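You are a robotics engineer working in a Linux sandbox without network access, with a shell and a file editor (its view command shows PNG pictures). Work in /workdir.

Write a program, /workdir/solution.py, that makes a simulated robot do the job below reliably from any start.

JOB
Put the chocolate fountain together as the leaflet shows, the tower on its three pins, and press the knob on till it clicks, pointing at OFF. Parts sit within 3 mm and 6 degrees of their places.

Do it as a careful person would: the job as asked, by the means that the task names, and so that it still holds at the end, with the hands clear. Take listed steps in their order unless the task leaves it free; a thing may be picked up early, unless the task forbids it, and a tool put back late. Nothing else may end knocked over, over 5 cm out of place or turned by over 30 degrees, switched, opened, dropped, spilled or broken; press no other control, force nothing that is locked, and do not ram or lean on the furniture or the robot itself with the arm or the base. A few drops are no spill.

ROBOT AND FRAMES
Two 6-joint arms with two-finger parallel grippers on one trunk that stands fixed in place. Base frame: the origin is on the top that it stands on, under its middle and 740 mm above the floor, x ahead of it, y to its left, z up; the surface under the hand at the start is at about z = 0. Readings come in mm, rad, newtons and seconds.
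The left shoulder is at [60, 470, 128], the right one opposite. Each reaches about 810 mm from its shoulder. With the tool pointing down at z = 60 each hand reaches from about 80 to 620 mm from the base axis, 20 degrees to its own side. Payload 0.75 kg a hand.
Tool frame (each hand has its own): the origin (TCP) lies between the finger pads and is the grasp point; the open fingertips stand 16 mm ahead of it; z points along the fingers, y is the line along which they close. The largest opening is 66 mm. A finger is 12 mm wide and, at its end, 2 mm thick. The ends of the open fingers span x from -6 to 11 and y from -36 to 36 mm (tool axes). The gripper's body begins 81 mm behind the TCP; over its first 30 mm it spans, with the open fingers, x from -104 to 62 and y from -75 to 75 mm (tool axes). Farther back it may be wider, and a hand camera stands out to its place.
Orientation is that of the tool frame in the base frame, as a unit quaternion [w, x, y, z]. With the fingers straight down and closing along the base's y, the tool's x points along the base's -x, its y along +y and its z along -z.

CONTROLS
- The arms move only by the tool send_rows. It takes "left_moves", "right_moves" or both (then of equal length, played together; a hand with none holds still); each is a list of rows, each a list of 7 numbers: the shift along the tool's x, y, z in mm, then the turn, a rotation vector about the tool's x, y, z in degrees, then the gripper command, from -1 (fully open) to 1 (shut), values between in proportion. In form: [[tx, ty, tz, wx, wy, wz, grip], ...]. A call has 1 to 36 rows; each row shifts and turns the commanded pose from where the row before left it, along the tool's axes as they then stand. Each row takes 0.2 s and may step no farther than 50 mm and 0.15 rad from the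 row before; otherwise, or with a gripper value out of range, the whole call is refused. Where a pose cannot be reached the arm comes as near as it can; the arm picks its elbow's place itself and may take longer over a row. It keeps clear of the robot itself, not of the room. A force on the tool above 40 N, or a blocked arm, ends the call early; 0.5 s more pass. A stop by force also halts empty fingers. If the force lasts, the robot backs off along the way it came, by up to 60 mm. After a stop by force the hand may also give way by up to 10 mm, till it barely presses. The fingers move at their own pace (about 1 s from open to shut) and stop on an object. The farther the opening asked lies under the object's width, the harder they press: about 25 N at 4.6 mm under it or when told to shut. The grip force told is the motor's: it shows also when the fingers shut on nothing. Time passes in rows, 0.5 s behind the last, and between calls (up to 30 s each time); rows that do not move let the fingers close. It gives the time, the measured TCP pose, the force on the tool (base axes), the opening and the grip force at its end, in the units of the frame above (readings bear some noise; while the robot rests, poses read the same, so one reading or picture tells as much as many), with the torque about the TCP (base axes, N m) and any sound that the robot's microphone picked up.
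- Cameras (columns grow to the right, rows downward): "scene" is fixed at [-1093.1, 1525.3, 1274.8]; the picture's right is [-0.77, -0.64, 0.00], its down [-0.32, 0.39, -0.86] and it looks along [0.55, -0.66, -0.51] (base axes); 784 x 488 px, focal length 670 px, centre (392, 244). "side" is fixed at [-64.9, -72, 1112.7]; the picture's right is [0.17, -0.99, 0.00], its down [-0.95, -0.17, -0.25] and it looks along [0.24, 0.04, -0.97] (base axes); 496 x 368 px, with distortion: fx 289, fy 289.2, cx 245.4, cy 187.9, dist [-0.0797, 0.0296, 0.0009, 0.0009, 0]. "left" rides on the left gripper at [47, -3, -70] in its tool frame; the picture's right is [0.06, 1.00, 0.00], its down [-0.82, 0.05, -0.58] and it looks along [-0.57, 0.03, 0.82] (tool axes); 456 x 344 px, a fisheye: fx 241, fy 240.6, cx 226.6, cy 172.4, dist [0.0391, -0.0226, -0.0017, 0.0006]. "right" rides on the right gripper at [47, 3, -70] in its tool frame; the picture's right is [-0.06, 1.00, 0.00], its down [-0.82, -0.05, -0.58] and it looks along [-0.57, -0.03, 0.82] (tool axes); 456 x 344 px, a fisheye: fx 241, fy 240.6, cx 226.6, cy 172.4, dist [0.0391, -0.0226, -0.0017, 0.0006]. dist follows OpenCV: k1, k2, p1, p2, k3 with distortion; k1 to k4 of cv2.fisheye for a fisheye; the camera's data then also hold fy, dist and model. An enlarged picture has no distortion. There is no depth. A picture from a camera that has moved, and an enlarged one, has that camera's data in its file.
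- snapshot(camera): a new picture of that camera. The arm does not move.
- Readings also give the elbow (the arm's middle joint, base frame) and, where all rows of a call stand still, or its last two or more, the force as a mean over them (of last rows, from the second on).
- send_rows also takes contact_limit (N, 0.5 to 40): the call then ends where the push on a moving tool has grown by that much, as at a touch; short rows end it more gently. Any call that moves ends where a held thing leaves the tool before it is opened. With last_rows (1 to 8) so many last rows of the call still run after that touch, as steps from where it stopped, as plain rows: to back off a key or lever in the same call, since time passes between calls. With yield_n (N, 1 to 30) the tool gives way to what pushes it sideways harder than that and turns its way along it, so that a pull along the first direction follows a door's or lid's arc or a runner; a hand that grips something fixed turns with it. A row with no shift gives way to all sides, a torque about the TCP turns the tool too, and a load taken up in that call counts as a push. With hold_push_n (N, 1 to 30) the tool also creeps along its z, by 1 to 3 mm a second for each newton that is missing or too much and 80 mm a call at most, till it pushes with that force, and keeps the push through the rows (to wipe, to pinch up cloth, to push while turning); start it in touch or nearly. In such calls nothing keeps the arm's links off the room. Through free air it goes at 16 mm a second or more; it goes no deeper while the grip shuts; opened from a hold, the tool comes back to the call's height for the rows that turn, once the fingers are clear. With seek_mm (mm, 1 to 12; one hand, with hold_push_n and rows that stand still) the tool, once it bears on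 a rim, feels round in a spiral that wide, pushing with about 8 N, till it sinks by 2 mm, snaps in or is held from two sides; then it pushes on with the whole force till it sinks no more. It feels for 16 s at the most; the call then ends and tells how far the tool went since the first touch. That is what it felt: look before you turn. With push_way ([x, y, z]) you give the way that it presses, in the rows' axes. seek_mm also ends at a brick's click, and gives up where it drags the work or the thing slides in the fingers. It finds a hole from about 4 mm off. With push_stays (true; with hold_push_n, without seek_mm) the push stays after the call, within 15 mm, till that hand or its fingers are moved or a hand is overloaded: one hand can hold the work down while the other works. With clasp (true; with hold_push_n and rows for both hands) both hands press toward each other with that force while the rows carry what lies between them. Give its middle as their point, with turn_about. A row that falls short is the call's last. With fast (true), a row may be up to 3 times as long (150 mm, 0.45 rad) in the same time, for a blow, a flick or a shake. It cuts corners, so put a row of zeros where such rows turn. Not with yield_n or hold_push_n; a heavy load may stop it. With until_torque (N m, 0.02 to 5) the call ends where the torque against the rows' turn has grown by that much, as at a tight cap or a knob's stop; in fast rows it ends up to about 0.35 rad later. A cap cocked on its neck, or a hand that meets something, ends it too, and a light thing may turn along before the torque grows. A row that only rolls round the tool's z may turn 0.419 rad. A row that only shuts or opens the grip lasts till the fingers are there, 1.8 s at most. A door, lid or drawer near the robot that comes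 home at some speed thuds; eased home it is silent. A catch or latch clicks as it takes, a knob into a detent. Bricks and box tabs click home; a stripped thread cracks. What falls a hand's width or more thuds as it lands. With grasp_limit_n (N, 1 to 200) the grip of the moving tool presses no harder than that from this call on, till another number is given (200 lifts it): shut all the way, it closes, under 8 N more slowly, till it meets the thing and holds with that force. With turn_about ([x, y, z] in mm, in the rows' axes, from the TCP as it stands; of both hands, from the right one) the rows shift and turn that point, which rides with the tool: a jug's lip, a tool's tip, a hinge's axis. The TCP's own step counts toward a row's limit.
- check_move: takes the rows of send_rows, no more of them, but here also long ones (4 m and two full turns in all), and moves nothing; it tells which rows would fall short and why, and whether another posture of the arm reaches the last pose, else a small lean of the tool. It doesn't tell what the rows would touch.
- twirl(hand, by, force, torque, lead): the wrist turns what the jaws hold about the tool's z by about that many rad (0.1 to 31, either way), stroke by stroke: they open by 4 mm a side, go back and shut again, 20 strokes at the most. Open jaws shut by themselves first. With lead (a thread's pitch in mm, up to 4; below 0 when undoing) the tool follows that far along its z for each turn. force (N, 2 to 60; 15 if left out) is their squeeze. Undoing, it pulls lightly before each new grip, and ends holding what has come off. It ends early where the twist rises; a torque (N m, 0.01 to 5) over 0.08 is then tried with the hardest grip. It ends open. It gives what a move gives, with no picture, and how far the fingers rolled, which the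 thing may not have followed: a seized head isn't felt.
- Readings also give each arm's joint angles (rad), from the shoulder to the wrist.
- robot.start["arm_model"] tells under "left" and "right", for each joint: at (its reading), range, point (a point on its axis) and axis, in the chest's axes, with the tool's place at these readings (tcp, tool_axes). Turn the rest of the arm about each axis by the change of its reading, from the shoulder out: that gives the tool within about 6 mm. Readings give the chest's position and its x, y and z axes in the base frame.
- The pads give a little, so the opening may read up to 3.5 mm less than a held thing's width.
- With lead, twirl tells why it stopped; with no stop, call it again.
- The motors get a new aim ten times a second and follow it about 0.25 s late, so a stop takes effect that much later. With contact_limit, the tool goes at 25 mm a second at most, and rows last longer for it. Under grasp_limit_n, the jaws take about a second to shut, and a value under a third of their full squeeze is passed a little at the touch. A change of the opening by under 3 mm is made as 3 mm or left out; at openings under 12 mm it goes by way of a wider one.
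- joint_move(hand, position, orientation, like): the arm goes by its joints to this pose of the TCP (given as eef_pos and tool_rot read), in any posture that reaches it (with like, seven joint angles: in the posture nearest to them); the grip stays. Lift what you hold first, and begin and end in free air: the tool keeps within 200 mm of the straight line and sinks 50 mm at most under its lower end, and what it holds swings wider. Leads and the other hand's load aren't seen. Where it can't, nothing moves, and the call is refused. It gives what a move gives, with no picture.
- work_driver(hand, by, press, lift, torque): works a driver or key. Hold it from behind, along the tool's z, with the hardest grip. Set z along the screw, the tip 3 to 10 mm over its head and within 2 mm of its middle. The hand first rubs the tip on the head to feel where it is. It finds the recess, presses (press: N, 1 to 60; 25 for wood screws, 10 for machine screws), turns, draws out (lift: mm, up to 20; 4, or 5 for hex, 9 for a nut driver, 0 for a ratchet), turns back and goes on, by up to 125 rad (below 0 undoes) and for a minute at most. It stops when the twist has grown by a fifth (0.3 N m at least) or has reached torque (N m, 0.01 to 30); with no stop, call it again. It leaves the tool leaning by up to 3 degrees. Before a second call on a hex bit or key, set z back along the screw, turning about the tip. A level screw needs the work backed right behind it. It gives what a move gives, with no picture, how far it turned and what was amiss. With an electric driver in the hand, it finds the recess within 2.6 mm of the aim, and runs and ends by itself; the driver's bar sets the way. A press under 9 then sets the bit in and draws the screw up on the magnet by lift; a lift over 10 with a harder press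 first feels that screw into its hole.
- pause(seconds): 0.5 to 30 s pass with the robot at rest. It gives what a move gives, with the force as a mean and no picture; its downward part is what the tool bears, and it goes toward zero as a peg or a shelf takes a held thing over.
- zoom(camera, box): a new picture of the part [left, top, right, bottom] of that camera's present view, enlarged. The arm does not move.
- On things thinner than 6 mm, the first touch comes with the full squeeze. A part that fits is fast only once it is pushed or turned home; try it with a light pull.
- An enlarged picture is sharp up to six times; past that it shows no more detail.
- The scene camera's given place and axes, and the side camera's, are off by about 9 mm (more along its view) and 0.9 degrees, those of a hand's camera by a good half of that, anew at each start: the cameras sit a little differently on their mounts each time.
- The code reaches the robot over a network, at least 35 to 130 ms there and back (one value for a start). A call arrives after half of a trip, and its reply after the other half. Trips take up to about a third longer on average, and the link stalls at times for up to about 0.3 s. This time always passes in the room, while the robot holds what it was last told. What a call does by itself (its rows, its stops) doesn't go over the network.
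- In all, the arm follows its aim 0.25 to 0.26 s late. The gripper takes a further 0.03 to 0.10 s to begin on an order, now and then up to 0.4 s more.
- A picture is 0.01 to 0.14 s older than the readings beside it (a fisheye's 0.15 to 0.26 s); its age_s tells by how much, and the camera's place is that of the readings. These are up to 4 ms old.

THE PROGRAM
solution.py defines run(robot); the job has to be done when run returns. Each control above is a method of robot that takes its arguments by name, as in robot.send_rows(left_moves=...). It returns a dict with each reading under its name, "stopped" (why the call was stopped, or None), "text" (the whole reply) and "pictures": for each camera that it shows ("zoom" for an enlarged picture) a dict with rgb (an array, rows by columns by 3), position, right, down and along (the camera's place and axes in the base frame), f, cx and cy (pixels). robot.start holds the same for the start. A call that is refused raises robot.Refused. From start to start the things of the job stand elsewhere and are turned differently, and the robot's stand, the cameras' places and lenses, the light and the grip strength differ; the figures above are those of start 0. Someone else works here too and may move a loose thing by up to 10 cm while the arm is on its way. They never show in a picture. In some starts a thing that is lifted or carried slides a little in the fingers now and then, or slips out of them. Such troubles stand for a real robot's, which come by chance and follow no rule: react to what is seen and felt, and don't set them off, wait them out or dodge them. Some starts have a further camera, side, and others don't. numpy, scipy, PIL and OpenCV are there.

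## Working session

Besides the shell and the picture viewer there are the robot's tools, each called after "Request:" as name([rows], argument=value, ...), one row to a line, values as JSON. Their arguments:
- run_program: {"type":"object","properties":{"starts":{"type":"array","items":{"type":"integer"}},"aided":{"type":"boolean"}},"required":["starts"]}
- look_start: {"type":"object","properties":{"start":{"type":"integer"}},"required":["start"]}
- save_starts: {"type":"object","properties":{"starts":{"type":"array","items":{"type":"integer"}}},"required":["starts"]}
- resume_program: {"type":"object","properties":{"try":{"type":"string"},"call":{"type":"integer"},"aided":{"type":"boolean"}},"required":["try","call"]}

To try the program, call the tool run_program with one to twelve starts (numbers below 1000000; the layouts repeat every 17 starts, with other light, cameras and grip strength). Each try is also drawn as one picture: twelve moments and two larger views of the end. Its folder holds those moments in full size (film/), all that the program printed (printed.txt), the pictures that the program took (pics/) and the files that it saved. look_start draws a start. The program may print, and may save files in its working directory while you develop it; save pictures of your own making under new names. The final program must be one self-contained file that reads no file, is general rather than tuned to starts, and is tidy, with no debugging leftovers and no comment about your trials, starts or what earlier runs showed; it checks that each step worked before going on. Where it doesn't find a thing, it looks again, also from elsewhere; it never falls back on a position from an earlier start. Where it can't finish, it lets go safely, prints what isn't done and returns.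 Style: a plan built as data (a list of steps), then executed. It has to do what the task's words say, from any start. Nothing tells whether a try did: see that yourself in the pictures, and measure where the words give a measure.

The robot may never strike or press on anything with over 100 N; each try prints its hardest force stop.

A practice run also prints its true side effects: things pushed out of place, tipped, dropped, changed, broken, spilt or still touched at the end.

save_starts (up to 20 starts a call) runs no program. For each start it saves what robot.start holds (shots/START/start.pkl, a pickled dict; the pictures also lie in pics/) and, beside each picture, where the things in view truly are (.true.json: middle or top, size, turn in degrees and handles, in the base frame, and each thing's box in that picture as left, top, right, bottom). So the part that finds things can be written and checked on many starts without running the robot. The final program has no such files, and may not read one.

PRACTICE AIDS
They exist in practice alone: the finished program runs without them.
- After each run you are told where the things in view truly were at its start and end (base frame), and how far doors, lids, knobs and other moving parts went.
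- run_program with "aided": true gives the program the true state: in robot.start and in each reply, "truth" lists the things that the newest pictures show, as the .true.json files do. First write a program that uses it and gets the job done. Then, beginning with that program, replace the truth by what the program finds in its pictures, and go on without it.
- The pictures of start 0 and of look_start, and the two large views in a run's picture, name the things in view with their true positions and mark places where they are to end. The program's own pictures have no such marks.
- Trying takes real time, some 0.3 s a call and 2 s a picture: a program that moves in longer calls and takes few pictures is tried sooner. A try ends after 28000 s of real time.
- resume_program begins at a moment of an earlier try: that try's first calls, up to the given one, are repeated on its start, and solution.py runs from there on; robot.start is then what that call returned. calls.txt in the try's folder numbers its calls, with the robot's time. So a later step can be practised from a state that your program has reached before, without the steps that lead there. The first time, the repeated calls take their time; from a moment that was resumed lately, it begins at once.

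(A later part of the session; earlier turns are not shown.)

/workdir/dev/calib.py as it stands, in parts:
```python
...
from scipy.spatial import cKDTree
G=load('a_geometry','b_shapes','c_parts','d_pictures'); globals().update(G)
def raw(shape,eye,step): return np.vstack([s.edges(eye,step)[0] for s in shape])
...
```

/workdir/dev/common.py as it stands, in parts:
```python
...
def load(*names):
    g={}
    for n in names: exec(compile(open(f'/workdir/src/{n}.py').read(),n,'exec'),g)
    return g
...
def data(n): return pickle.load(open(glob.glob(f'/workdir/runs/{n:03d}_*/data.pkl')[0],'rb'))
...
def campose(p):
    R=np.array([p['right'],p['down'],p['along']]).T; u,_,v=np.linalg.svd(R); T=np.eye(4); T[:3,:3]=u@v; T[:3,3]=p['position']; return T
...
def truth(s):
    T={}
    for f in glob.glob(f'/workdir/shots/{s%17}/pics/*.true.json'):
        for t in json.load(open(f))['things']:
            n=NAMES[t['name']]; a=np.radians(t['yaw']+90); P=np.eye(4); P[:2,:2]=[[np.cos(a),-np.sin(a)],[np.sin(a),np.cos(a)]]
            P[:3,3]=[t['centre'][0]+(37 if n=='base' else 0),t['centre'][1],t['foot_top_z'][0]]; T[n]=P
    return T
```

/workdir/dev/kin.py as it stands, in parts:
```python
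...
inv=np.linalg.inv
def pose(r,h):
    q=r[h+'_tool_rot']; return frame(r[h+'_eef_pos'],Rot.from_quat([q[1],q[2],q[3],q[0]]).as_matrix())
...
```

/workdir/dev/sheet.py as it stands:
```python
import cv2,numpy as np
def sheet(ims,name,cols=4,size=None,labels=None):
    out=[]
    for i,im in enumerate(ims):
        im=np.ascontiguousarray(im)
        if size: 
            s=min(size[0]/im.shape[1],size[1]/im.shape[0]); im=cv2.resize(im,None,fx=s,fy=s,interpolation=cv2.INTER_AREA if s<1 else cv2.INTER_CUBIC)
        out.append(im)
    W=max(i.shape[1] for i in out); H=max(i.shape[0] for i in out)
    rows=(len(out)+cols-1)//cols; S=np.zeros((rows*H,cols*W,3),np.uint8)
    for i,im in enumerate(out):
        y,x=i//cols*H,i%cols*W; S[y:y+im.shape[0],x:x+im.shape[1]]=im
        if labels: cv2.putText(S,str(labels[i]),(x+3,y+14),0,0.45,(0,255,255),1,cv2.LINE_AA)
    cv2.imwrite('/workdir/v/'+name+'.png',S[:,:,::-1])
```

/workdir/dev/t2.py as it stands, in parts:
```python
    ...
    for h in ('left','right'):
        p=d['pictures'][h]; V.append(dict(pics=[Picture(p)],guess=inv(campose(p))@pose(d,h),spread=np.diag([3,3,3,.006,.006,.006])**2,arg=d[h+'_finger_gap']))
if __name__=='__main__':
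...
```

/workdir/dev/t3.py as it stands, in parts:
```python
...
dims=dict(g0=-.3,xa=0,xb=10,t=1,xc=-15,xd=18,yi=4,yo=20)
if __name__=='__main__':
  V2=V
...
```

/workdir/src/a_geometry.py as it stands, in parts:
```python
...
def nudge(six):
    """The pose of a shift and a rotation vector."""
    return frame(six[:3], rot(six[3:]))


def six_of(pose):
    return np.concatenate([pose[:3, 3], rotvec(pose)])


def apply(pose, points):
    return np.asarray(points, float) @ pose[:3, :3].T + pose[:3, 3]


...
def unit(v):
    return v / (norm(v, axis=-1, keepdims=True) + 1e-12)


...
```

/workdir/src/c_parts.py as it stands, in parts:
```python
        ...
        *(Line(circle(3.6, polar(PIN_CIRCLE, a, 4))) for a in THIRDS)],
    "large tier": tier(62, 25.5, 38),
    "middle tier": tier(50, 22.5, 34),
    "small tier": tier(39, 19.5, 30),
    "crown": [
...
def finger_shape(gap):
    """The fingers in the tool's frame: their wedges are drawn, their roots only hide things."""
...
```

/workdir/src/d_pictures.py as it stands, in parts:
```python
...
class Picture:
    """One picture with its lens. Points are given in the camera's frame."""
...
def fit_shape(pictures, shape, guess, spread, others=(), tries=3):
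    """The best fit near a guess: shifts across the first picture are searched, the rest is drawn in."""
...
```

```bash
cd /workdir/dev; cat > t5.py <<'EOF'
from common import *
G=load('a_geometry','b_shapes','c_parts','d_pictures'); globals().update(G)
import kin
class Placed:
    def __init__(s,solid,T): s.s,s.T,s.B=solid,T,inv(T)
    def edges(s,eye,step):
        p,t,o=s.s.edges(apply(s.B,eye),step); return apply(s.T,p),t@s.T[:3,:3].T,o@s.T[:3,:3].T
    def hides(s,eye,pts):
        d=unit(eye-pts); c=s.T[:3,3]+[0,0,40]-pts; near=norm(c-d*(c*d).sum(1)[:,None],axis=1)<160
        out=np.zeros(len(pts),bool); out[near]=s.s.hides(apply(s.B,eye),apply(s.B,pts[near])); return out
def fingers(p,mount):
    best=None
    for dz in (-6,-3,0,3,6):
        f=fit_shape([p],finger_shape(65.9),mount@nudge([0,0,dz,0,0,0]),np.diag([4.5,4.5,2,.005,.005,.005])**2)
        if best is None or f.match>best.match: best=f
    return best
if __name__=='__main__':
  out={}
  for s in (2,19,45):
    D=pickle.load(open(f'/workdir/runs/007_start{s}/data.pkl','rb')); T=truth(s)
    print(s,list(D['start']['pictures']))
    NM={'large':'large tier','middle':'middle tier','small':'small tier'}
    world=[Placed(x,T[n]) for n in T if n not in('leaflet','stand','auger') for x in SHAPES[NM.get(n,n)][:(4 if n=='base' else 1)]]
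    res=[]; own={}
    for p in D['pics']:
        h=p['cam']; pic=Picture(p); M=kin.pose(p['read'],h); C=campose(p)
        if h not in own: f=fingers(pic,inv(C)@M); own[h]=f.pose; print(h,'mount',f.match,six_of(inv(inv(C)@M)@f.pose))
        # spread about the camera
        A=np.eye(6); A[:3,3:]=np.cross(np.eye(3),M[:3,3]+[0,0,150]).T*-1
        S=np.diag([8,8,8,.035,.035,.035])**2
        c=M[:3,3]+[0,0,150]; A=np.eye(6); A[:3,3:]=np.array([[0,-c[2],c[1]],[c[2],0,-c[0]],[-c[1],c[0],0]])
        f=fit_shape([pic],world,inv(C),A@S@A.T,[(finger_shape(65.9),own[h])],tries=4)
        res.append(dict(h=h,tag=p['tag'],read=p['read'],cmd=p['cmd'][h],M=M,C=C,true=inv(f.pose),info=f.information,match=f.match,own=own[h]))
    print(np.array([r['match'] for r in res]))
    out[s]=res
  pickle.dump(out,open('/workdir/dev/armdata.pkl','wb'))
EOF
time python3 t5.py
```

```text
2 ['scene', 'right', 'left', 'side']
left mount 0.8792692797985964 [ 0.07  2.97  3.55 -0.   -0.    0.  ]
right mount 0.9071365737207904 [ 7.22 -4.19 -2.98 -0.    0.    0.  ]
[0.71 0.76 0.74 0.76 0.76 0.75 0.71 0.72 0.71 0.69 0.7  0.7  0.69 0.7  0.7  0.7  0.7  0.69 0.69 0.73 0.74 0.71 0.73 0.77 0.74 0.71 0.7  0.7  0.71 0.71 0.7  0.71 0.7  0.71 0.7  0.71 0.69 0.7  0.71
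 0.72 0.74 0.73 0.74 0.73 0.76 0.78 0.72 0.69 0.73 0.73 0.69 0.68 0.76 0.66 0.75 0.75 0.71 0.71 0.72 0.72 0.69 0.7  0.69 0.69 0.7  0.69 0.7  0.7  0.7  0.67 0.7  0.7  0.69 0.73 0.69 0.7  0.69 0.68
 0.7  0.68 0.68 0.68 0.68 0.68 0.68 0.67 0.7  0.69 0.68 0.65 0.72 0.72 0.73 0.69 0.67 0.73 0.66 0.68 0.68 0.67]
19 ['scene', 'right', 'left', 'side']
left mount 0.8130690196005746 [ 1.09 -2.78 -4.69  0.   -0.    0.  ]
right mount 0.8628694211550012 [-0.52 -0.9   2.67  0.01 -0.   -0.01]
[0.67 0.66 0.67 0.65 0.65 0.69 0.65 0.65 0.66 0.66 0.66 0.66 0.65 0.65 0.65 0.64 0.65 0.65 0.65 0.65 0.66 0.67 0.66 0.66 0.64 0.67 0.66 0.65 0.65 0.67 0.65 0.66 0.66 0.66 0.65 0.66 0.66 0.66 0.68
 0.66 0.73 0.66 0.65 0.63 0.66 0.62 0.68 0.7  0.72 0.64 0.72 0.76 0.73 0.74 0.82 0.76 0.73 0.73 0.72 0.73 0.72 0.73 0.73 0.73 0.72 0.72 0.72 0.72 0.73 0.7  0.75 0.74 0.73 0.76 0.75 0.75 0.76 0.76
 0.75 0.75 0.76 0.75 0.75 0.75 0.76 0.76 0.75 0.75 0.74 0.73 0.75 0.76 0.76 0.77 0.73 0.76 0.69 0.76 0.77 0.75]
45 ['scene', 'right', 'left', 'side']
left mount 0.9376216518295054 [-7.95  1.93  0.58 -0.   -0.    0.  ]
right mount 0.8540138363134148 [ 2.52 -0.63 -3.88 -0.   -0.   -0.  ]
[0.77 0.78 0.78 0.76 0.78 0.76 0.78 0.78 0.78 0.78 0.78 0.78 0.78 0.78 0.78 0.78 0.78 0.78 0.78 0.76 0.74 0.76 0.77 0.8  0.76 0.78 0.77 0.77 0.77 0.76 0.77 0.77 0.77 0.78 0.77 0.77 0.77 0.77 0.75
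 0.78 0.77 0.77 0.73 0.8  0.77 0.79 0.78 0.79 0.77 0.74 0.72 0.75 0.68 0.78 0.77 0.76 0.75 0.75 0.75 0.75 0.75 0.74 0.75 0.75 0.73 0.75 0.74 0.75 0.75 0.76 0.73 0.7  0.7  0.72 0.85 0.75 0.74 0.75
 0.74 0.74 0.75 0.74 0.74 0.73 0.74 0.73 0.75 0.74 0.72 0.72 0.71 0.74 0.77 0.72 0.81 0.78 0.84 0.72 0.78 0.77]
real	0m33.081s
user	0m32.829s
sys	0m0.401s
```

```bash
cd /workdir && ls -la . src dev runs && cat src/a_geometry.py src/b_shapes.py
```

```text
.:
total 44
drwxr-xr-x  9 agent agent 4096 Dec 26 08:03 .
drwxr-xr-x 22 root  root  4096 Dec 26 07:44 ..
drwxr-xr-x  3 agent agent 4096 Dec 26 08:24 dev
drwxr-xr-x  2 agent agent 4096 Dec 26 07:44 pics
drwxr-xr-x 10 agent agent 4096 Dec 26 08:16 runs
drwxr-xr-x 19 agent agent 4096 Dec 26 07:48 shots
-rw-r--r--  1 agent agent 1193 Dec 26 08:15 solution.py
drwxr-xr-x  2 agent agent 4096 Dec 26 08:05 src
drwxr-xr-x  3 agent agent 4096 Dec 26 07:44 start0
drwxr-xr-x  2 agent agent 4096 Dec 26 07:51 v

dev:
total 672
drwxr-xr-x 3 agent agent   4096 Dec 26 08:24 .
drwxr-xr-x 9 agent agent   4096 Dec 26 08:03 ..
drwxr-xr-x 2 agent agent   4096 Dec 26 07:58 __pycache__
-rw-r--r-- 1 agent agent 629749 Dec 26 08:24 armdata.pkl
-rw-r--r-- 1 agent agent   7149 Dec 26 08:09 calib.py
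-rw-r--r-- 1 agent agent   1698 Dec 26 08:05 common.py
-rw-r--r-- 1 agent agent   2256 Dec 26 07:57 kin.py
-rw-r--r-- 1 agent agent   3355 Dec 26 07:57 rig.py
-rw-r--r-- 1 agent agent    733 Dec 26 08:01 sheet.py
-rw-r--r-- 1 agent agent    759 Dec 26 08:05 t1.py
-rw-r--r-- 1 agent agent   1708 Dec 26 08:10 t2.py
-rw-r--r-- 1 agent agent   1417 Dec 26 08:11 t3.py
-rw-r--r-- 1 agent agent   2593 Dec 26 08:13 t4.py
-rw-r--r-- 1 agent agent   2006 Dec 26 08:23 t5.py

runs:
total 40
drwxr-xr-x 10 agent agent 4096 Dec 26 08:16 .
drwxr-xr-x  9 agent agent 4096 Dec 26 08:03 ..
drwxr-xr-x  4 agent agent 4096 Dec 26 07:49 002_start2
drwxr-xr-x  4 agent agent 4096 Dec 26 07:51 003_start3
drwxr-xr-x  4 agent agent 4096 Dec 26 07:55 004_start2
drwxr-xr-x  4 agent agent 4096 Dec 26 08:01 005_start2
drwxr-xr-x  4 agent agent 4096 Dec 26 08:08 006_start2
drwxr-xr-x  4 agent agent 4096 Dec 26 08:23 007_start19
drwxr-xr-x  4 agent agent 4096 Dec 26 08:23 007_start2
drwxr-xr-x  4 agent agent 4096 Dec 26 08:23 007_start45

src:
total 40
drwxr-xr-x 2 agent agent  4096 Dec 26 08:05 .
drwxr-xr-x 9 agent agent  4096 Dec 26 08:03 ..
-rw-r--r-- 1 agent agent  1917 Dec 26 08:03 a_geometry.py
-rw-r--r-- 1 agent agent  8288 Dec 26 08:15 b_shapes.py
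-rw-r--r-- 1 agent agent  3465 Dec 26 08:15 c_parts.py
-rw-r--r-- 1 agent agent 10514 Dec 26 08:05 d_pictures.py
import cv2
import numpy as np
from scipy.spatial import ConvexHull
from scipy.spatial.transform import Rotation

# ----------------------------------------------------------------------------------------------
# Poses: 4 x 4 matrices, millimetres and radians
# ----------------------------------------------------------------------------------------------

UP = np.array([0.0, 0.0, 1.0])
norm = np.linalg.norm
inv = np.linalg.inv
rad = np.radians


def rot(vector):
    return cv2.Rodrigues(np.asarray(vector, float).reshape(3))[0]


def rotvec(matrix):
    return Rotation.from_matrix(matrix[:3, :3]).as_rotvec()


def rot_x(a):
    c, s = np.cos(a), np.sin(a)
    return np.array([[1, 0, 0], [0, c, -s], [0, s, c]])


def rot_y(a):
    c, s = np.cos(a), np.sin(a)
    return np.array([[c, 0, s], [0, 1, 0], [-s, 0, c]])


def rot_z(a):
    c, s = np.cos(a), np.sin(a)
    return np.array([[c, -s, 0], [s, c, 0], [0, 0, 1]])


def frame(position=(0, 0, 0), axes=np.eye(3)):
    pose = np.eye(4)
    pose[:3, :3] = axes
    pose[:3, 3] = position
    return pose


def nudge(six):
    """The pose of a shift and a rotation vector."""
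    return frame(six[:3], rot(six[3:]))


def six_of(pose):
    return np.concatenate([pose[:3, 3], rotvec(pose)])


def apply(pose, points):
    return np.asarray(points, float) @ pose[:3, :3].T + pose[:3, 3]


def shifted(pose, shift):
    return frame(pose[:3, 3] + shift, pose[:3, :3])


def unit(v):
    return v / (norm(v, axis=-1, keepdims=True) + 1e-12)


def wrap(angle, period=2 * np.pi):
    return (angle + period / 2) % period - period / 2


def heading(v):
    return np.arctan2(v[1], v[0])


def yaw_of(pose):
    return np.arctan2(pose[1, 0] - pose[0, 1], pose[0, 0] + pose[1, 1])


def angle_between(a, b):
    return np.arctan2(norm(np.cross(a, b)), a @ b)


def polar(radius, angle, z=0.0):
    return np.array([radius * np.cos(angle), radius * np.sin(angle), z])
# ----------------------------------------------------------------------------------------------
# Shapes: each tells its edges as seen from an eye, and which points it hides from that eye
# ----------------------------------------------------------------------------------------------


class Turned:
    """A solid of revolution. The profile runs counter-clockwise through (radius, height, sharp)."""

    def __init__(self, profile, at=(0, 0, 0)):
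        self.at = np.array(at, float)
        self.a = np.array(profile, float)[:, :2]
        self.sharp = np.array(profile)[:, 2]
        self.b = np.roll(self.a, -1, axis=0)
        self.length = norm(self.b - self.a, axis=1)
        self.along = (self.b - self.a) / self.length[:, None]
        self.out = np.column_stack([self.along[:, 1], -self.along[:, 0]])

    def edges(self, eye, step):
        """Points, their tangents and outward directions."""
        eye = eye - self.at
        reach, bearing = np.hypot(eye[0], eye[1]) + 1e-9, heading(eye)
        found = []
        for i, (r, z) in enumerate(self.a):
            before, after = self.out[i - 1], self.out[i]
            if r > 0 and self.sharp[i] >= 0:
                phi = np.linspace(0, 2 * np.pi, max(12, int(2 * np.pi * r / step)), endpoint=False)
                view = np.column_stack([reach * np.cos(phi - bearing) - r, np.full(len(phi), eye[2] - z)])
                front = [view @ n > 0 for n in (before, after)]
                phi = phi[front[0] | front[1] if self.sharp[i] else front[0] ^ front[1]]
                found.append((np.tile([r, z], (len(phi), 1)), phi, None, unit(before + after)))
            if after[0] > 0.05 and self.sharp[i] >= 0:
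                cosine = (r - after[1] * (eye[2] - z) / after[0]) / reach
                count = int(self.length[i] / step + 0.5)
                if abs(cosine) < 1 and count:
                    rz = self.a[i] + np.outer((np.arange(count) + 0.5) / count, self.b[i] - self.a[i])
                    for side in (-1, 1):
                        found.append((rz, np.full(count, bearing + side * np.arccos(cosine)), self.along[i], after))
        points, tangents, outward = [], [], []
        for rz, phi, along, out in found:
            radial = np.column_stack([np.cos(phi), np.sin(phi), 0 * phi])
            points.append(self.at + radial * rz[:, :1] + UP * rz[:, 1:])
            tangents.append(np.cross(UP, radial) if along is None else radial * along[0] + UP * along[1])
            outward.append(radial * out[0] + UP * out[1])
        return np.vstack(points), np.vstack(tangents), np.vstack(outward)

    def hides(self, eye, points):
        p = points - self.at
        d = unit(eye - points)
        far = norm(eye - points, axis=1)[:, None]
        nr, nz = self.out.T
        level = (self.out * self.a).sum(1)
        rest = level - nz * p[:, 2:]
        qa = nr ** 2 * (d[:, :2] ** 2).sum(1)[:, None] - (nz * d[:, 2:]) ** 2
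        qb = nr ** 2 * (d[:, :2] * p[:, :2]).sum(1)[:, None] + rest * nz * d[:, 2:]
        qc = nr ** 2 * (p[:, :2] ** 2).sum(1)[:, None] - rest ** 2
        root = np.sqrt(np.maximum(qb ** 2 - qa * qc, 0))
        qa = np.where(np.abs(qa) < 1e-12, 1e-12, qa)
        hidden = np.zeros(len(points), bool)
        for t in ((-qb - root) / qa, (-qb + root) / qa):
            r = np.hypot(p[:, :1] + t * d[:, :1], p[:, 1:2] + t * d[:, 1:2]) - self.a[:, 0]
            z = p[:, 2:] + t * d[:, 2:] - self.a[:, 1]
            s = r * self.along[:, 0] + z * self.along[:, 1]
            hidden |= ((t > 0.3) & (t < far) & (np.abs(r * nr + z * nz) < 1e-3) & (s >= 0) & (s <= self.length)).any(1)
        return hidden


class Block:
    """The convex hull of some corners; unless it is drawn, it only hides things."""

    def __init__(self, corners, drawn=True):
        self.corners = np.array(corners, float)
        hull = ConvexHull(self.corners)
        self.planes = hull.equations
        self.lines = []
        for face, (simplex, neighbours) in enumerate(zip(hull.simplices, hull.neighbors)):
            for k, other in enumerate(neighbours):
                normals = self.planes[[face, other], :3]
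                if drawn and other > face and normals[0] @ normals[1] < 0.999:
                    self.lines.append((*self.corners[np.delete(simplex, k)], normals))

    def edges(self, eye, step):
        found = [np.zeros((0, 9))]
        for a, b, normals in self.lines:
            front = normals @ (eye - a) > 0
            count = int(norm(b - a) / step + 0.5)
            if count and (front.any() if normals[0] @ normals[1] < 0.8 else front[0] != front[1]):
                points = a + np.outer((np.arange(count) + 0.5) / count, b - a)
                found.append(np.hstack([points, np.tile([*unit(b - a), *unit(normals.sum(0))], (count, 1))]))
        return np.hsplit(np.vstack(found), 3)

    def hides(self, eye, points):
        start = points @ self.planes[:, :3].T + self.planes[:, 3]
        rate = (self.planes[:, :3] @ eye + self.planes[:, 3]) - start
        t = -start / np.where(np.abs(rate) < 1e-9, 1e-9, rate)
        enter = np.where(rate < 0, t, 0).max(1).clip(0, None)
        leave = np.where(rate >= 0, t, 1).min(1).clip(None, 1)
        return leave - enter > 1e-3


class Line:
    """An edge along some points that belongs to no solid; seen only from the side it faces."""

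    def __init__(self, points, faces=UP):
        self.points, self.faces = np.array(points, float), np.array(faces, float)

    def edges(self, eye, step):
        run = np.concatenate([[0], np.cumsum(norm(np.diff(self.points, axis=0), axis=1))])
        count = max(int(run[-1] / step), min(8, len(run)))
        at = (np.arange(count) + 0.5) / count * run[-1]
        k = np.searchsorted(run, at) - 1
        tangents = unit(self.points[k + 1] - self.points[k])
        points = self.points[k] + tangents * (at - run[k])[:, None]
        seen = (eye - points) @ self.faces >= 0
        return points[seen], tangents[seen], np.tile(self.faces, (seen.sum(), 1))

    def hides(self, eye, points):
        return np.zeros(len(points), bool)


class Flight:
    """The auger's thin screw blade, told by its upper outer edge."""

    def __init__(self, radius, pitch, turns, top, end_angle):
        self.radius, self.pitch, self.top, self.end_angle = radius, pitch, top, end_angle
        self.bottom = top - turns * pitch
        rim = np.array([polar(radius, end_angle + (z - top) / pitch * 2 * np.pi, z)
                        for z in np.linspace(self.bottom, top, 36 * turns)])
        self.line = Line(np.vstack([rim, polar(0.45 * radius, end_angle, top)]), UP * 0)

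    def edges(self, eye, step):
        points, tangents, _ = self.line.edges(eye, step)
        outward = unit(points * [1, 1, 0])
        far_side = (unit(eye - points) * outward).sum(1) < 0
        lower = np.where(far_side == (eye[2] > points[:, 2]), 0, 1.2)
        return points - np.outer(lower, UP), tangents, 4 * outward

    def hides(self, eye, points):
        d = unit(eye - points)
        slant = (d[:, :2] ** 2).sum(1) + 1e-6
        middle = -(points[:, :2] * d[:, :2]).sum(1) / slant
        half = np.sqrt(np.maximum(middle ** 2 - ((points[:, :2] ** 2).sum(1) - self.radius ** 2) / slant, 0))
        t = middle[:, None] + half[:, None] * np.linspace(-1, 1, 16)
        p = points[:, None] + t[:, :, None] * d[:, None]
        turns = (p[..., 2] - self.top) / self.pitch - (np.unwrap(np.arctan2(p[..., 1], p[..., 0])) - self.end_angle) / (2 * np.pi)
        inside = (t > 2) & (p[..., 2] > self.bottom) & (p[..., 2] < self.top)
        return ((np.diff(np.floor(turns)) != 0) & inside[:, 1:] & inside[:, :-1]).any(1)


def circle(radius, centre, count=24):
    return np.array([polar(radius, a) for a in np.linspace(0, 2 * np.pi, count + 1)]) + centre


def box(x, y, z):
    return np.array([(a, b, c) for a in x for b in y for c in z], float)


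def rounded(x, y, radius, z):
    """The closed outline of a rectangle with round corners."""
    corners = [(x[1] - radius, y[1] - radius), (x[0] + radius, y[1] - radius),
               (x[0] + radius, y[0] + radius), (x[1] - radius, y[0] + radius)]
    points = [polar(radius, (k + i / 4) * np.pi / 2) + (*c, z) for k, c in enumerate(corners) for i in range(5)]
    return np.array(points + points[:1])
```

```bash
cd /workdir && cat src/c_parts.py src/d_pictures.py
```

```text
# ----------------------------------------------------------------------------------------------
# The fountain's parts and the hand. A part's origin lies on its axis, at its foot.
# ----------------------------------------------------------------------------------------------

THIRDS = rad([0, 120, 240])
PIN_CIRCLE = 30.8
SHAFT = np.array([-112.3, 0.0, 0.0])


def tier(skirt, collar, height):
    neck = height - 11.7
    dome = [(skirt + (collar - skirt) * s, neck * s + 6 * s * (1 - s), 0) for s in (0.25, 0.5, 0.75)]
    return [Turned([(skirt - 4, 0, -1), (skirt, 0, 1), *dome, (collar, neck, 1), (collar, height, 1),
                    (collar - 3.7, height, 1), (collar - 3.7, neck - 2, 1)])]


def slab(x, y, radius, bottom, top):
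    return Block(np.vstack([rounded(x, y, radius, z) for z in (bottom, top - 0.5)]))


SHAPES = {
    "base": [
        Turned([(0, 4.7, 0), (69.7, 4.7, 0), (71.3, 9, 0), (72.1, 18, 0), (68.9, 33, 0), (64.6, 48, 0), (62.7, 56.4, 0),
                (60.7, 58.4, 0), (54.3, 58.4, -1), (54.3, 61.4, 1), (11.9, 61.4, 1), (11.9, 69.7, 1), (9.9, 71.8, 0),
                (0, 71.8, 0)]),
        Block(np.vstack([box((-4.55, 4.55), (-4.55, 4.55), (71.8, 88.5)), box((-3.6, 3.6), (-3.6, 3.6), (90,))])),
        slab((-145.8, -40), (-37.6, 37.6), 11.5, 5, 29.2),
        Turned([(0, 29.2, 0), (2.95, 29.2, 0), (2.95, 40.6, 1), (1.95, 41.6, 0), (0, 41.6, 0)], SHAFT)],
    "basin": [
        Turned([(13, 0, 0), (53.4, 0, 1), (86, 34, 1), (81, 34, 1), (53.3, 4.3, 1), (13, 4.3, 1)]),
        *(Turned([(0, 4.3, 0), (5.2, 4.3, 1), (5.2, 12, 1), (2.9, 12, 0), (2.9, 22.9, 0), (1.1, 26, 0), (0, 26, 0)],
                 polar(PIN_CIRCLE, a)) for a in THIRDS)],
    "stand": [slab((-35, 35), (-35, 35), 8.2, 0, 11.9)],
    "auger": [
        Turned([(0, 0, 0), (10.9, 0, 1), (10.9, 21.5, 1), (4.45, 21.5, 0), (4.45, 156, 0), (2, 160, 0), (0, 160, 0)]),
        Flight(11, 20.77, 6, 148.5, rad(-90))],
    "tower": [
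        Turned([(12.4, 0, 1), (40, 0, 1), (40, 4, 1), (24.45, 4, 0), (24.45, 62.4, 1), (21.45, 62.4, 0), (21.45, 100.3, 1),
                (18.45, 100.3, 0), (18.45, 134.3, 1), (15.35, 134.3, 0), (15.35, 166, 1), (12.4, 166, 1)]),
        *(Line(circle(3.6, polar(PIN_CIRCLE, a, 4))) for a in THIRDS)],
    "large tier": tier(62, 25.5, 38),
    "middle tier": tier(50, 22.5, 34),
    "small tier": tier(39, 19.5, 30),
    "crown": [
        Turned([(16, 0, 0), (19.5, 0, 1), (19.5, 14, 0), (29, 28, 1), (27.1, 28, 1), (11.9, 15.2, 1), (11.9, 12, -1),
                (16, 12, -1)])],
    "knob": [
        Turned([(0, 0, 0), (14.5, 0, 1), (14.1, 17, 1), (0, 17, 0)]),
        Line([(-12.8, 1.25, 17), (-1.6, 1.25, 17), (-1.6, -1.25, 17), (-12.8, -1.25, 17), (-12.8, 1.25, 17)])],
}

TIP = np.array([4.8, 0.0, 16.0])    # between the fingers' ends, in the tool's frame


def finger_shape(gap):
    """The fingers in the tool's frame: their wedges are drawn, their roots only hide things."""
    solids = []
    for side in (1, -1):
        def at(*offsets):
            return [side * (gap / 2 + offset) for offset in offsets]
        solids += [
            Block(np.vstack([box((-0.2, 9.8), at(-0.2, 0.8), (16,)), box((-15.6, 17.6), at(4, 20.1), (-26,))])),
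            Block(np.vstack([box((-16, 18.3), at(3, 20.5), (-24,)), box((-29, 22), at(4, 24), (-45, -75))]), drawn=False),
            Block(np.vstack([box((18,), at(4, 22), (-32, -75)), box((31,), at(5, 25), (-44, -59))]), drawn=False)]
    return solids
# ----------------------------------------------------------------------------------------------
# Pictures, and fitting a shape's edges to them
# ----------------------------------------------------------------------------------------------


class Picture:
    """One picture with its lens. Points are given in the camera's frame."""

    def __init__(self, data):
        self.rgb = np.ascontiguousarray(data["rgb"])
        self.size = np.array(self.rgb.shape[1::-1])
        self.f = np.array([data["f"], data.get("fy", data["f"])])
        self.centre = np.array([data["cx"], data["cy"]]) - PIXEL_CENTRE
        self.bend = data["dist"] if data.get("model") == "fisheye" else None
        self.levels = {}

    def project(self, points):
        points = np.atleast_2d(points)
        if self.bend is None:
            return points[:, :2] / np.maximum(points[:, 2:], 1e-3) * self.f + self.centre
        r = norm(points[:, :2], axis=1) + 1e-9
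        angle = np.arctan2(r, points[:, 2]).clip(0, 1.5)
        bent = angle * np.polyval([*self.bend[::-1], 1], angle ** 2)
        return points[:, :2] * (bent / r)[:, None] * self.f + self.centre

    def rays(self, pixels):
        xy = (np.atleast_2d(pixels) - self.centre) / self.f
        if self.bend is None:
            return unit(np.column_stack([xy, np.ones(len(xy))]))
        bent = norm(xy, axis=1) + 1e-9
        angle = bent
        for _ in range(5):
            angle = bent / np.polyval([*self.bend[::-1], 1], angle ** 2)
        return np.column_stack([xy * (np.sin(angle) / bent)[:, None], np.cos(angle)])

    def holds(self, pixels, margin=3):
        inside = ((pixels >= margin) & (pixels <= self.size - 1 - margin)).all(1)
        return inside if self.bend is None else inside & (norm((pixels - self.centre) / self.f, axis=1) < 1.05)

    def slopes(self, level):
        """The colour slopes at 1 / 2**level of the size, with their direction as a doubled angle."""
        if level not in self.levels:
            image = np.sqrt(self.rgb.astype(np.float32) + 4)
            for _ in range(level):
                image = cv2.pyrDown(image)
            image = cv2.GaussianBlur(image, (0, 0), 0.9 if level == 0 else 0.5)
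            gx, gy = (cv2.Sobel(image, cv2.CV_32F, *order, scale=0.125) for order in ((1, 0), (0, 1)))
            self.levels[level] = np.dstack([(gx * gx - gy * gy).sum(2), (2 * gx * gy).sum(2)])
        return self.levels[level]

    def edge_profiles(self, level, pixels, normals, reach):
        """How much of an edge there is at each step along the normals."""
        steps = np.arange(-reach, reach + 1)[None, :, None]
        line = pixels[:, None] / 2 ** level + steps * normals[:, None]
        tangents = normals[:, None, ::-1] * [-1, 1]
        slopes = sum(cv2.remap(self.slopes(level), (line + k * tangents).astype(np.float32), None, cv2.INTER_LINEAR)
                     for k in (-1.5, 0, 1.5)) / 3
        doubled = np.column_stack([normals[:, 0] ** 2 - normals[:, 1] ** 2, 2 * normals[:, 0] * normals[:, 1]])
        return np.sqrt(np.maximum((slopes * doubled[:, None]).sum(2), 0))


PIXEL_CENTRE = 0.5
EDGE_HALF = 0.12    # the slope at which an edge counts by half


def clearness(slope):
    return slope ** 2 / (slope ** 2 + EDGE_HALF ** 2)


def hidden(shape, pose, points):
    """Which points of the camera's frame a shape at this pose hides from the camera."""
    back = inv(pose)
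    local = apply(back, points)
    return np.any([solid.hides(back[:3, 3], local) for solid in shape], axis=0)


class Outline:
    """The edges of a shape that one picture should show, with the shape at a pose in the camera's frame."""

    def __init__(self, picture, shape, pose, others, spacing=5):
        self.picture = picture
        eye = inv(pose)[:3, 3]
        step = np.clip(spacing * norm(eye) / picture.f[0], 0.8, 8)
        points, tangents, outward = (np.vstack(a) for a in zip(*(solid.edges(eye, step) for solid in shape)))
        seen = apply(pose, points)
        keep = (seen[:, 2] > 15) & picture.holds(picture.project(seen))
        points, tangents, lifted = points[keep], tangents[keep], apply(pose, points + 0.12 * outward)[keep]
        keep = np.ones(len(points), bool)
        for other, other_pose in [(shape, pose), *others]:
            keep[keep] = ~hidden(other, other_pose, lifted[keep])
        self.points, self.tangents = points[keep], tangents[keep]

    def pixels(self, pose):
        return self.picture.project(apply(pose, self.points))

    def normals(self, pose):
        along = unit(self.picture.project(apply(pose, self.points + 0.05 * self.tangents)) - self.pixels(pose))
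        return along[:, ::-1] * [-1, 1]

    def rates(self, pose):
        """How the pixels move with each of the pose's six freedoms."""
        pixels = self.pixels(pose)
        return np.dstack([(self.pixels(pose @ nudge(1e-4 * e)) - pixels) / 1e-4 for e in np.eye(6)])

    def find_edges(self, pose, level, reach):
        """Offsets (pixels) and weights of the edges that cross each point's normal."""
        profile = self.picture.edge_profiles(level, self.pixels(pose), self.normals(pose), reach + 1)
        before, here, after = profile[:, :-2], profile[:, 1:-1], profile[:, 2:]
        peak = (here > before) & (here >= after)
        fine = 0.5 * (before - after) / np.minimum(before - 2 * here + after, -1e-9)
        return (np.arange(-reach, reach + 1) + np.where(peak, fine, 0)) * 2 ** level, peak * clearness(here)

    def shifts(self, pose, level, reach, count):
        """The shifts across the picture, up to some pixels, at which the outline meets most edges."""
        slopes = self.picture.slopes(level)
        reach = int(reach / 2 ** level) + 1
        pad = reach + 2
        pixels = np.round(self.pixels(pose) / 2 ** level).astype(int) + pad
        normals = self.normals(pose)
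        bins = np.round(np.arctan2(normals[:, 1], normals[:, 0]) / np.pi * 12).astype(int) % 12
        score = np.zeros((2 * reach + 1,) * 2, np.float32)
        for b in np.unique(bins):
            doubled = np.float32([np.cos(b * np.pi / 6), np.sin(b * np.pi / 6)])
            across = np.maximum(slopes @ doubled - 0.5 * norm(slopes, axis=2), 0)
            answer = np.pad(across / (across + 2 * EDGE_HALF ** 2), pad, constant_values=0.1)
            for u, v in pixels[bins == b]:
                score += answer[v - reach:v + reach + 1, u - reach:u + reach + 1]
        v, u = np.nonzero(score >= cv2.dilate(score, np.ones((5, 5))))
        best = np.argsort(-score[v, u])[:count]
        best = best[score[v, u][best] >= 0.75 * score.max()]
        return (np.column_stack([u, v])[best] - reach) * 2.0 ** level


class Fit:
    """A shape's pose in the camera's frame, drawn from a guess with a spread onto the edges of pictures."""

    def __init__(self, pictures, shape, guess, spread, others=(), pose=None):
        self.pictures, self.shape, self.others = pictures, shape, others
        self.guess, self.prior = guess, inv(spread + np.diag([1e-4] * 3 + [1e-8] * 3))
        self.pose = guess if pose is None else pose
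        self.information = np.zeros((6, 6))
        self.pull = np.zeros(6)
        self.match, self.count = 0.0, 0

    def outlines(self, spacing=5):
        outlines = [Outline(picture, self.shape, self.pose, self.others, spacing) for picture in self.pictures]
        return [outline for outline in outlines if len(outline.points) >= 6]

    def settle(self, widths):
        """Draws the outline to edges within ever smaller widths (pixels)."""
        for width in widths:
            level = int(np.clip(np.log2(width / 1.5), 0, 3))
            terms = []
            for outline in self.outlines(5 if level == 0 else 8):
                rates = np.einsum("nik,ni->nk", outline.rates(self.pose), outline.normals(self.pose))
                offsets, weights = outline.find_edges(self.pose, level, int(3 * width / 2 ** level) + 2)
                terms.append((rates, offsets, weights))
            if not terms:
                self.match, self.count = 0.0, 0
                return self
            rates, offsets, weights = (np.vstack(a) for a in zip(*terms))
            strayed = six_of(inv(self.guess) @ self.pose)
            change = np.zeros(6)
            for _ in range(6):
                near = weights * np.exp(-0.5 * ((offsets - (rates @ change)[:, None]) / width) ** 2)
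                total = near.sum(1)
                aim = (near * offsets).sum(1) / (total + 1e-9)
                trust = total / (total + 0.25) / (2 * width) ** 2
                self.information = rates.T @ (rates * trust[:, None])
                pull = rates.T @ (trust * aim)
                change = np.linalg.solve(self.information + self.prior, pull - self.prior @ strayed)
            self.pull = pull - self.information @ change
            self.pose = self.pose @ nudge(change)
            self.match, self.count = near.max(1).mean(), len(near)
        return self

    def surprise(self):
        strayed = six_of(inv(self.guess) @ self.pose)
        return strayed @ self.prior @ strayed


def fit_shape(pictures, shape, guess, spread, others=(), tries=3):
    """The best fit near a guess: shifts across the first picture are searched, the rest is drawn in."""
    best = Fit(pictures, shape, guess, spread, others)
    outline = Outline(pictures[0], shape, guess, others, 6)
    if len(outline.points) < 6:
        return best
    rates = outline.rates(guess)
    shift_rate = rates.mean(0)
    shift_spread = shift_rate @ spread @ shift_rate.T + np.eye(2)
    gain = spread @ shift_rate.T @ inv(shift_spread)
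    rest = spread - gain @ shift_rate @ spread
    across = np.einsum("nik,ni->nk", rates, outline.normals(guess))
    blur = np.sqrt(np.einsum("nk,kl,nl->n", across, rest, across).mean())
    extent = outline.pixels(guess).std(0).max()
    level = int(np.clip(np.log2(min(max(blur, 1), extent / 8) + 1e-3), 0, 3))
    reach = min(3 * np.sqrt(np.linalg.eigvalsh(shift_spread)[-1]) + 2, 200)
    widths = [w for w in (12, 8, 5, 3.3, 2.2) if w <= max(1.5 * 2 ** level, min(blur, extent / 8), 2.2)] + [1.5, 1.1]
    fits = []
    for shift in outline.shifts(guess, level, reach, tries):
        pose = guess @ nudge(gain @ shift)
        missing = outline.pixels(guess).mean(0) + shift - outline.pixels(pose).mean(0)
        fits.append(Fit(pictures, shape, guess, spread, others, pose @ nudge(gain @ missing)).settle(widths))
    return max(fits, key=lambda fit: fit.match - 0.002 * fit.surprise()).settle([1.1])
```

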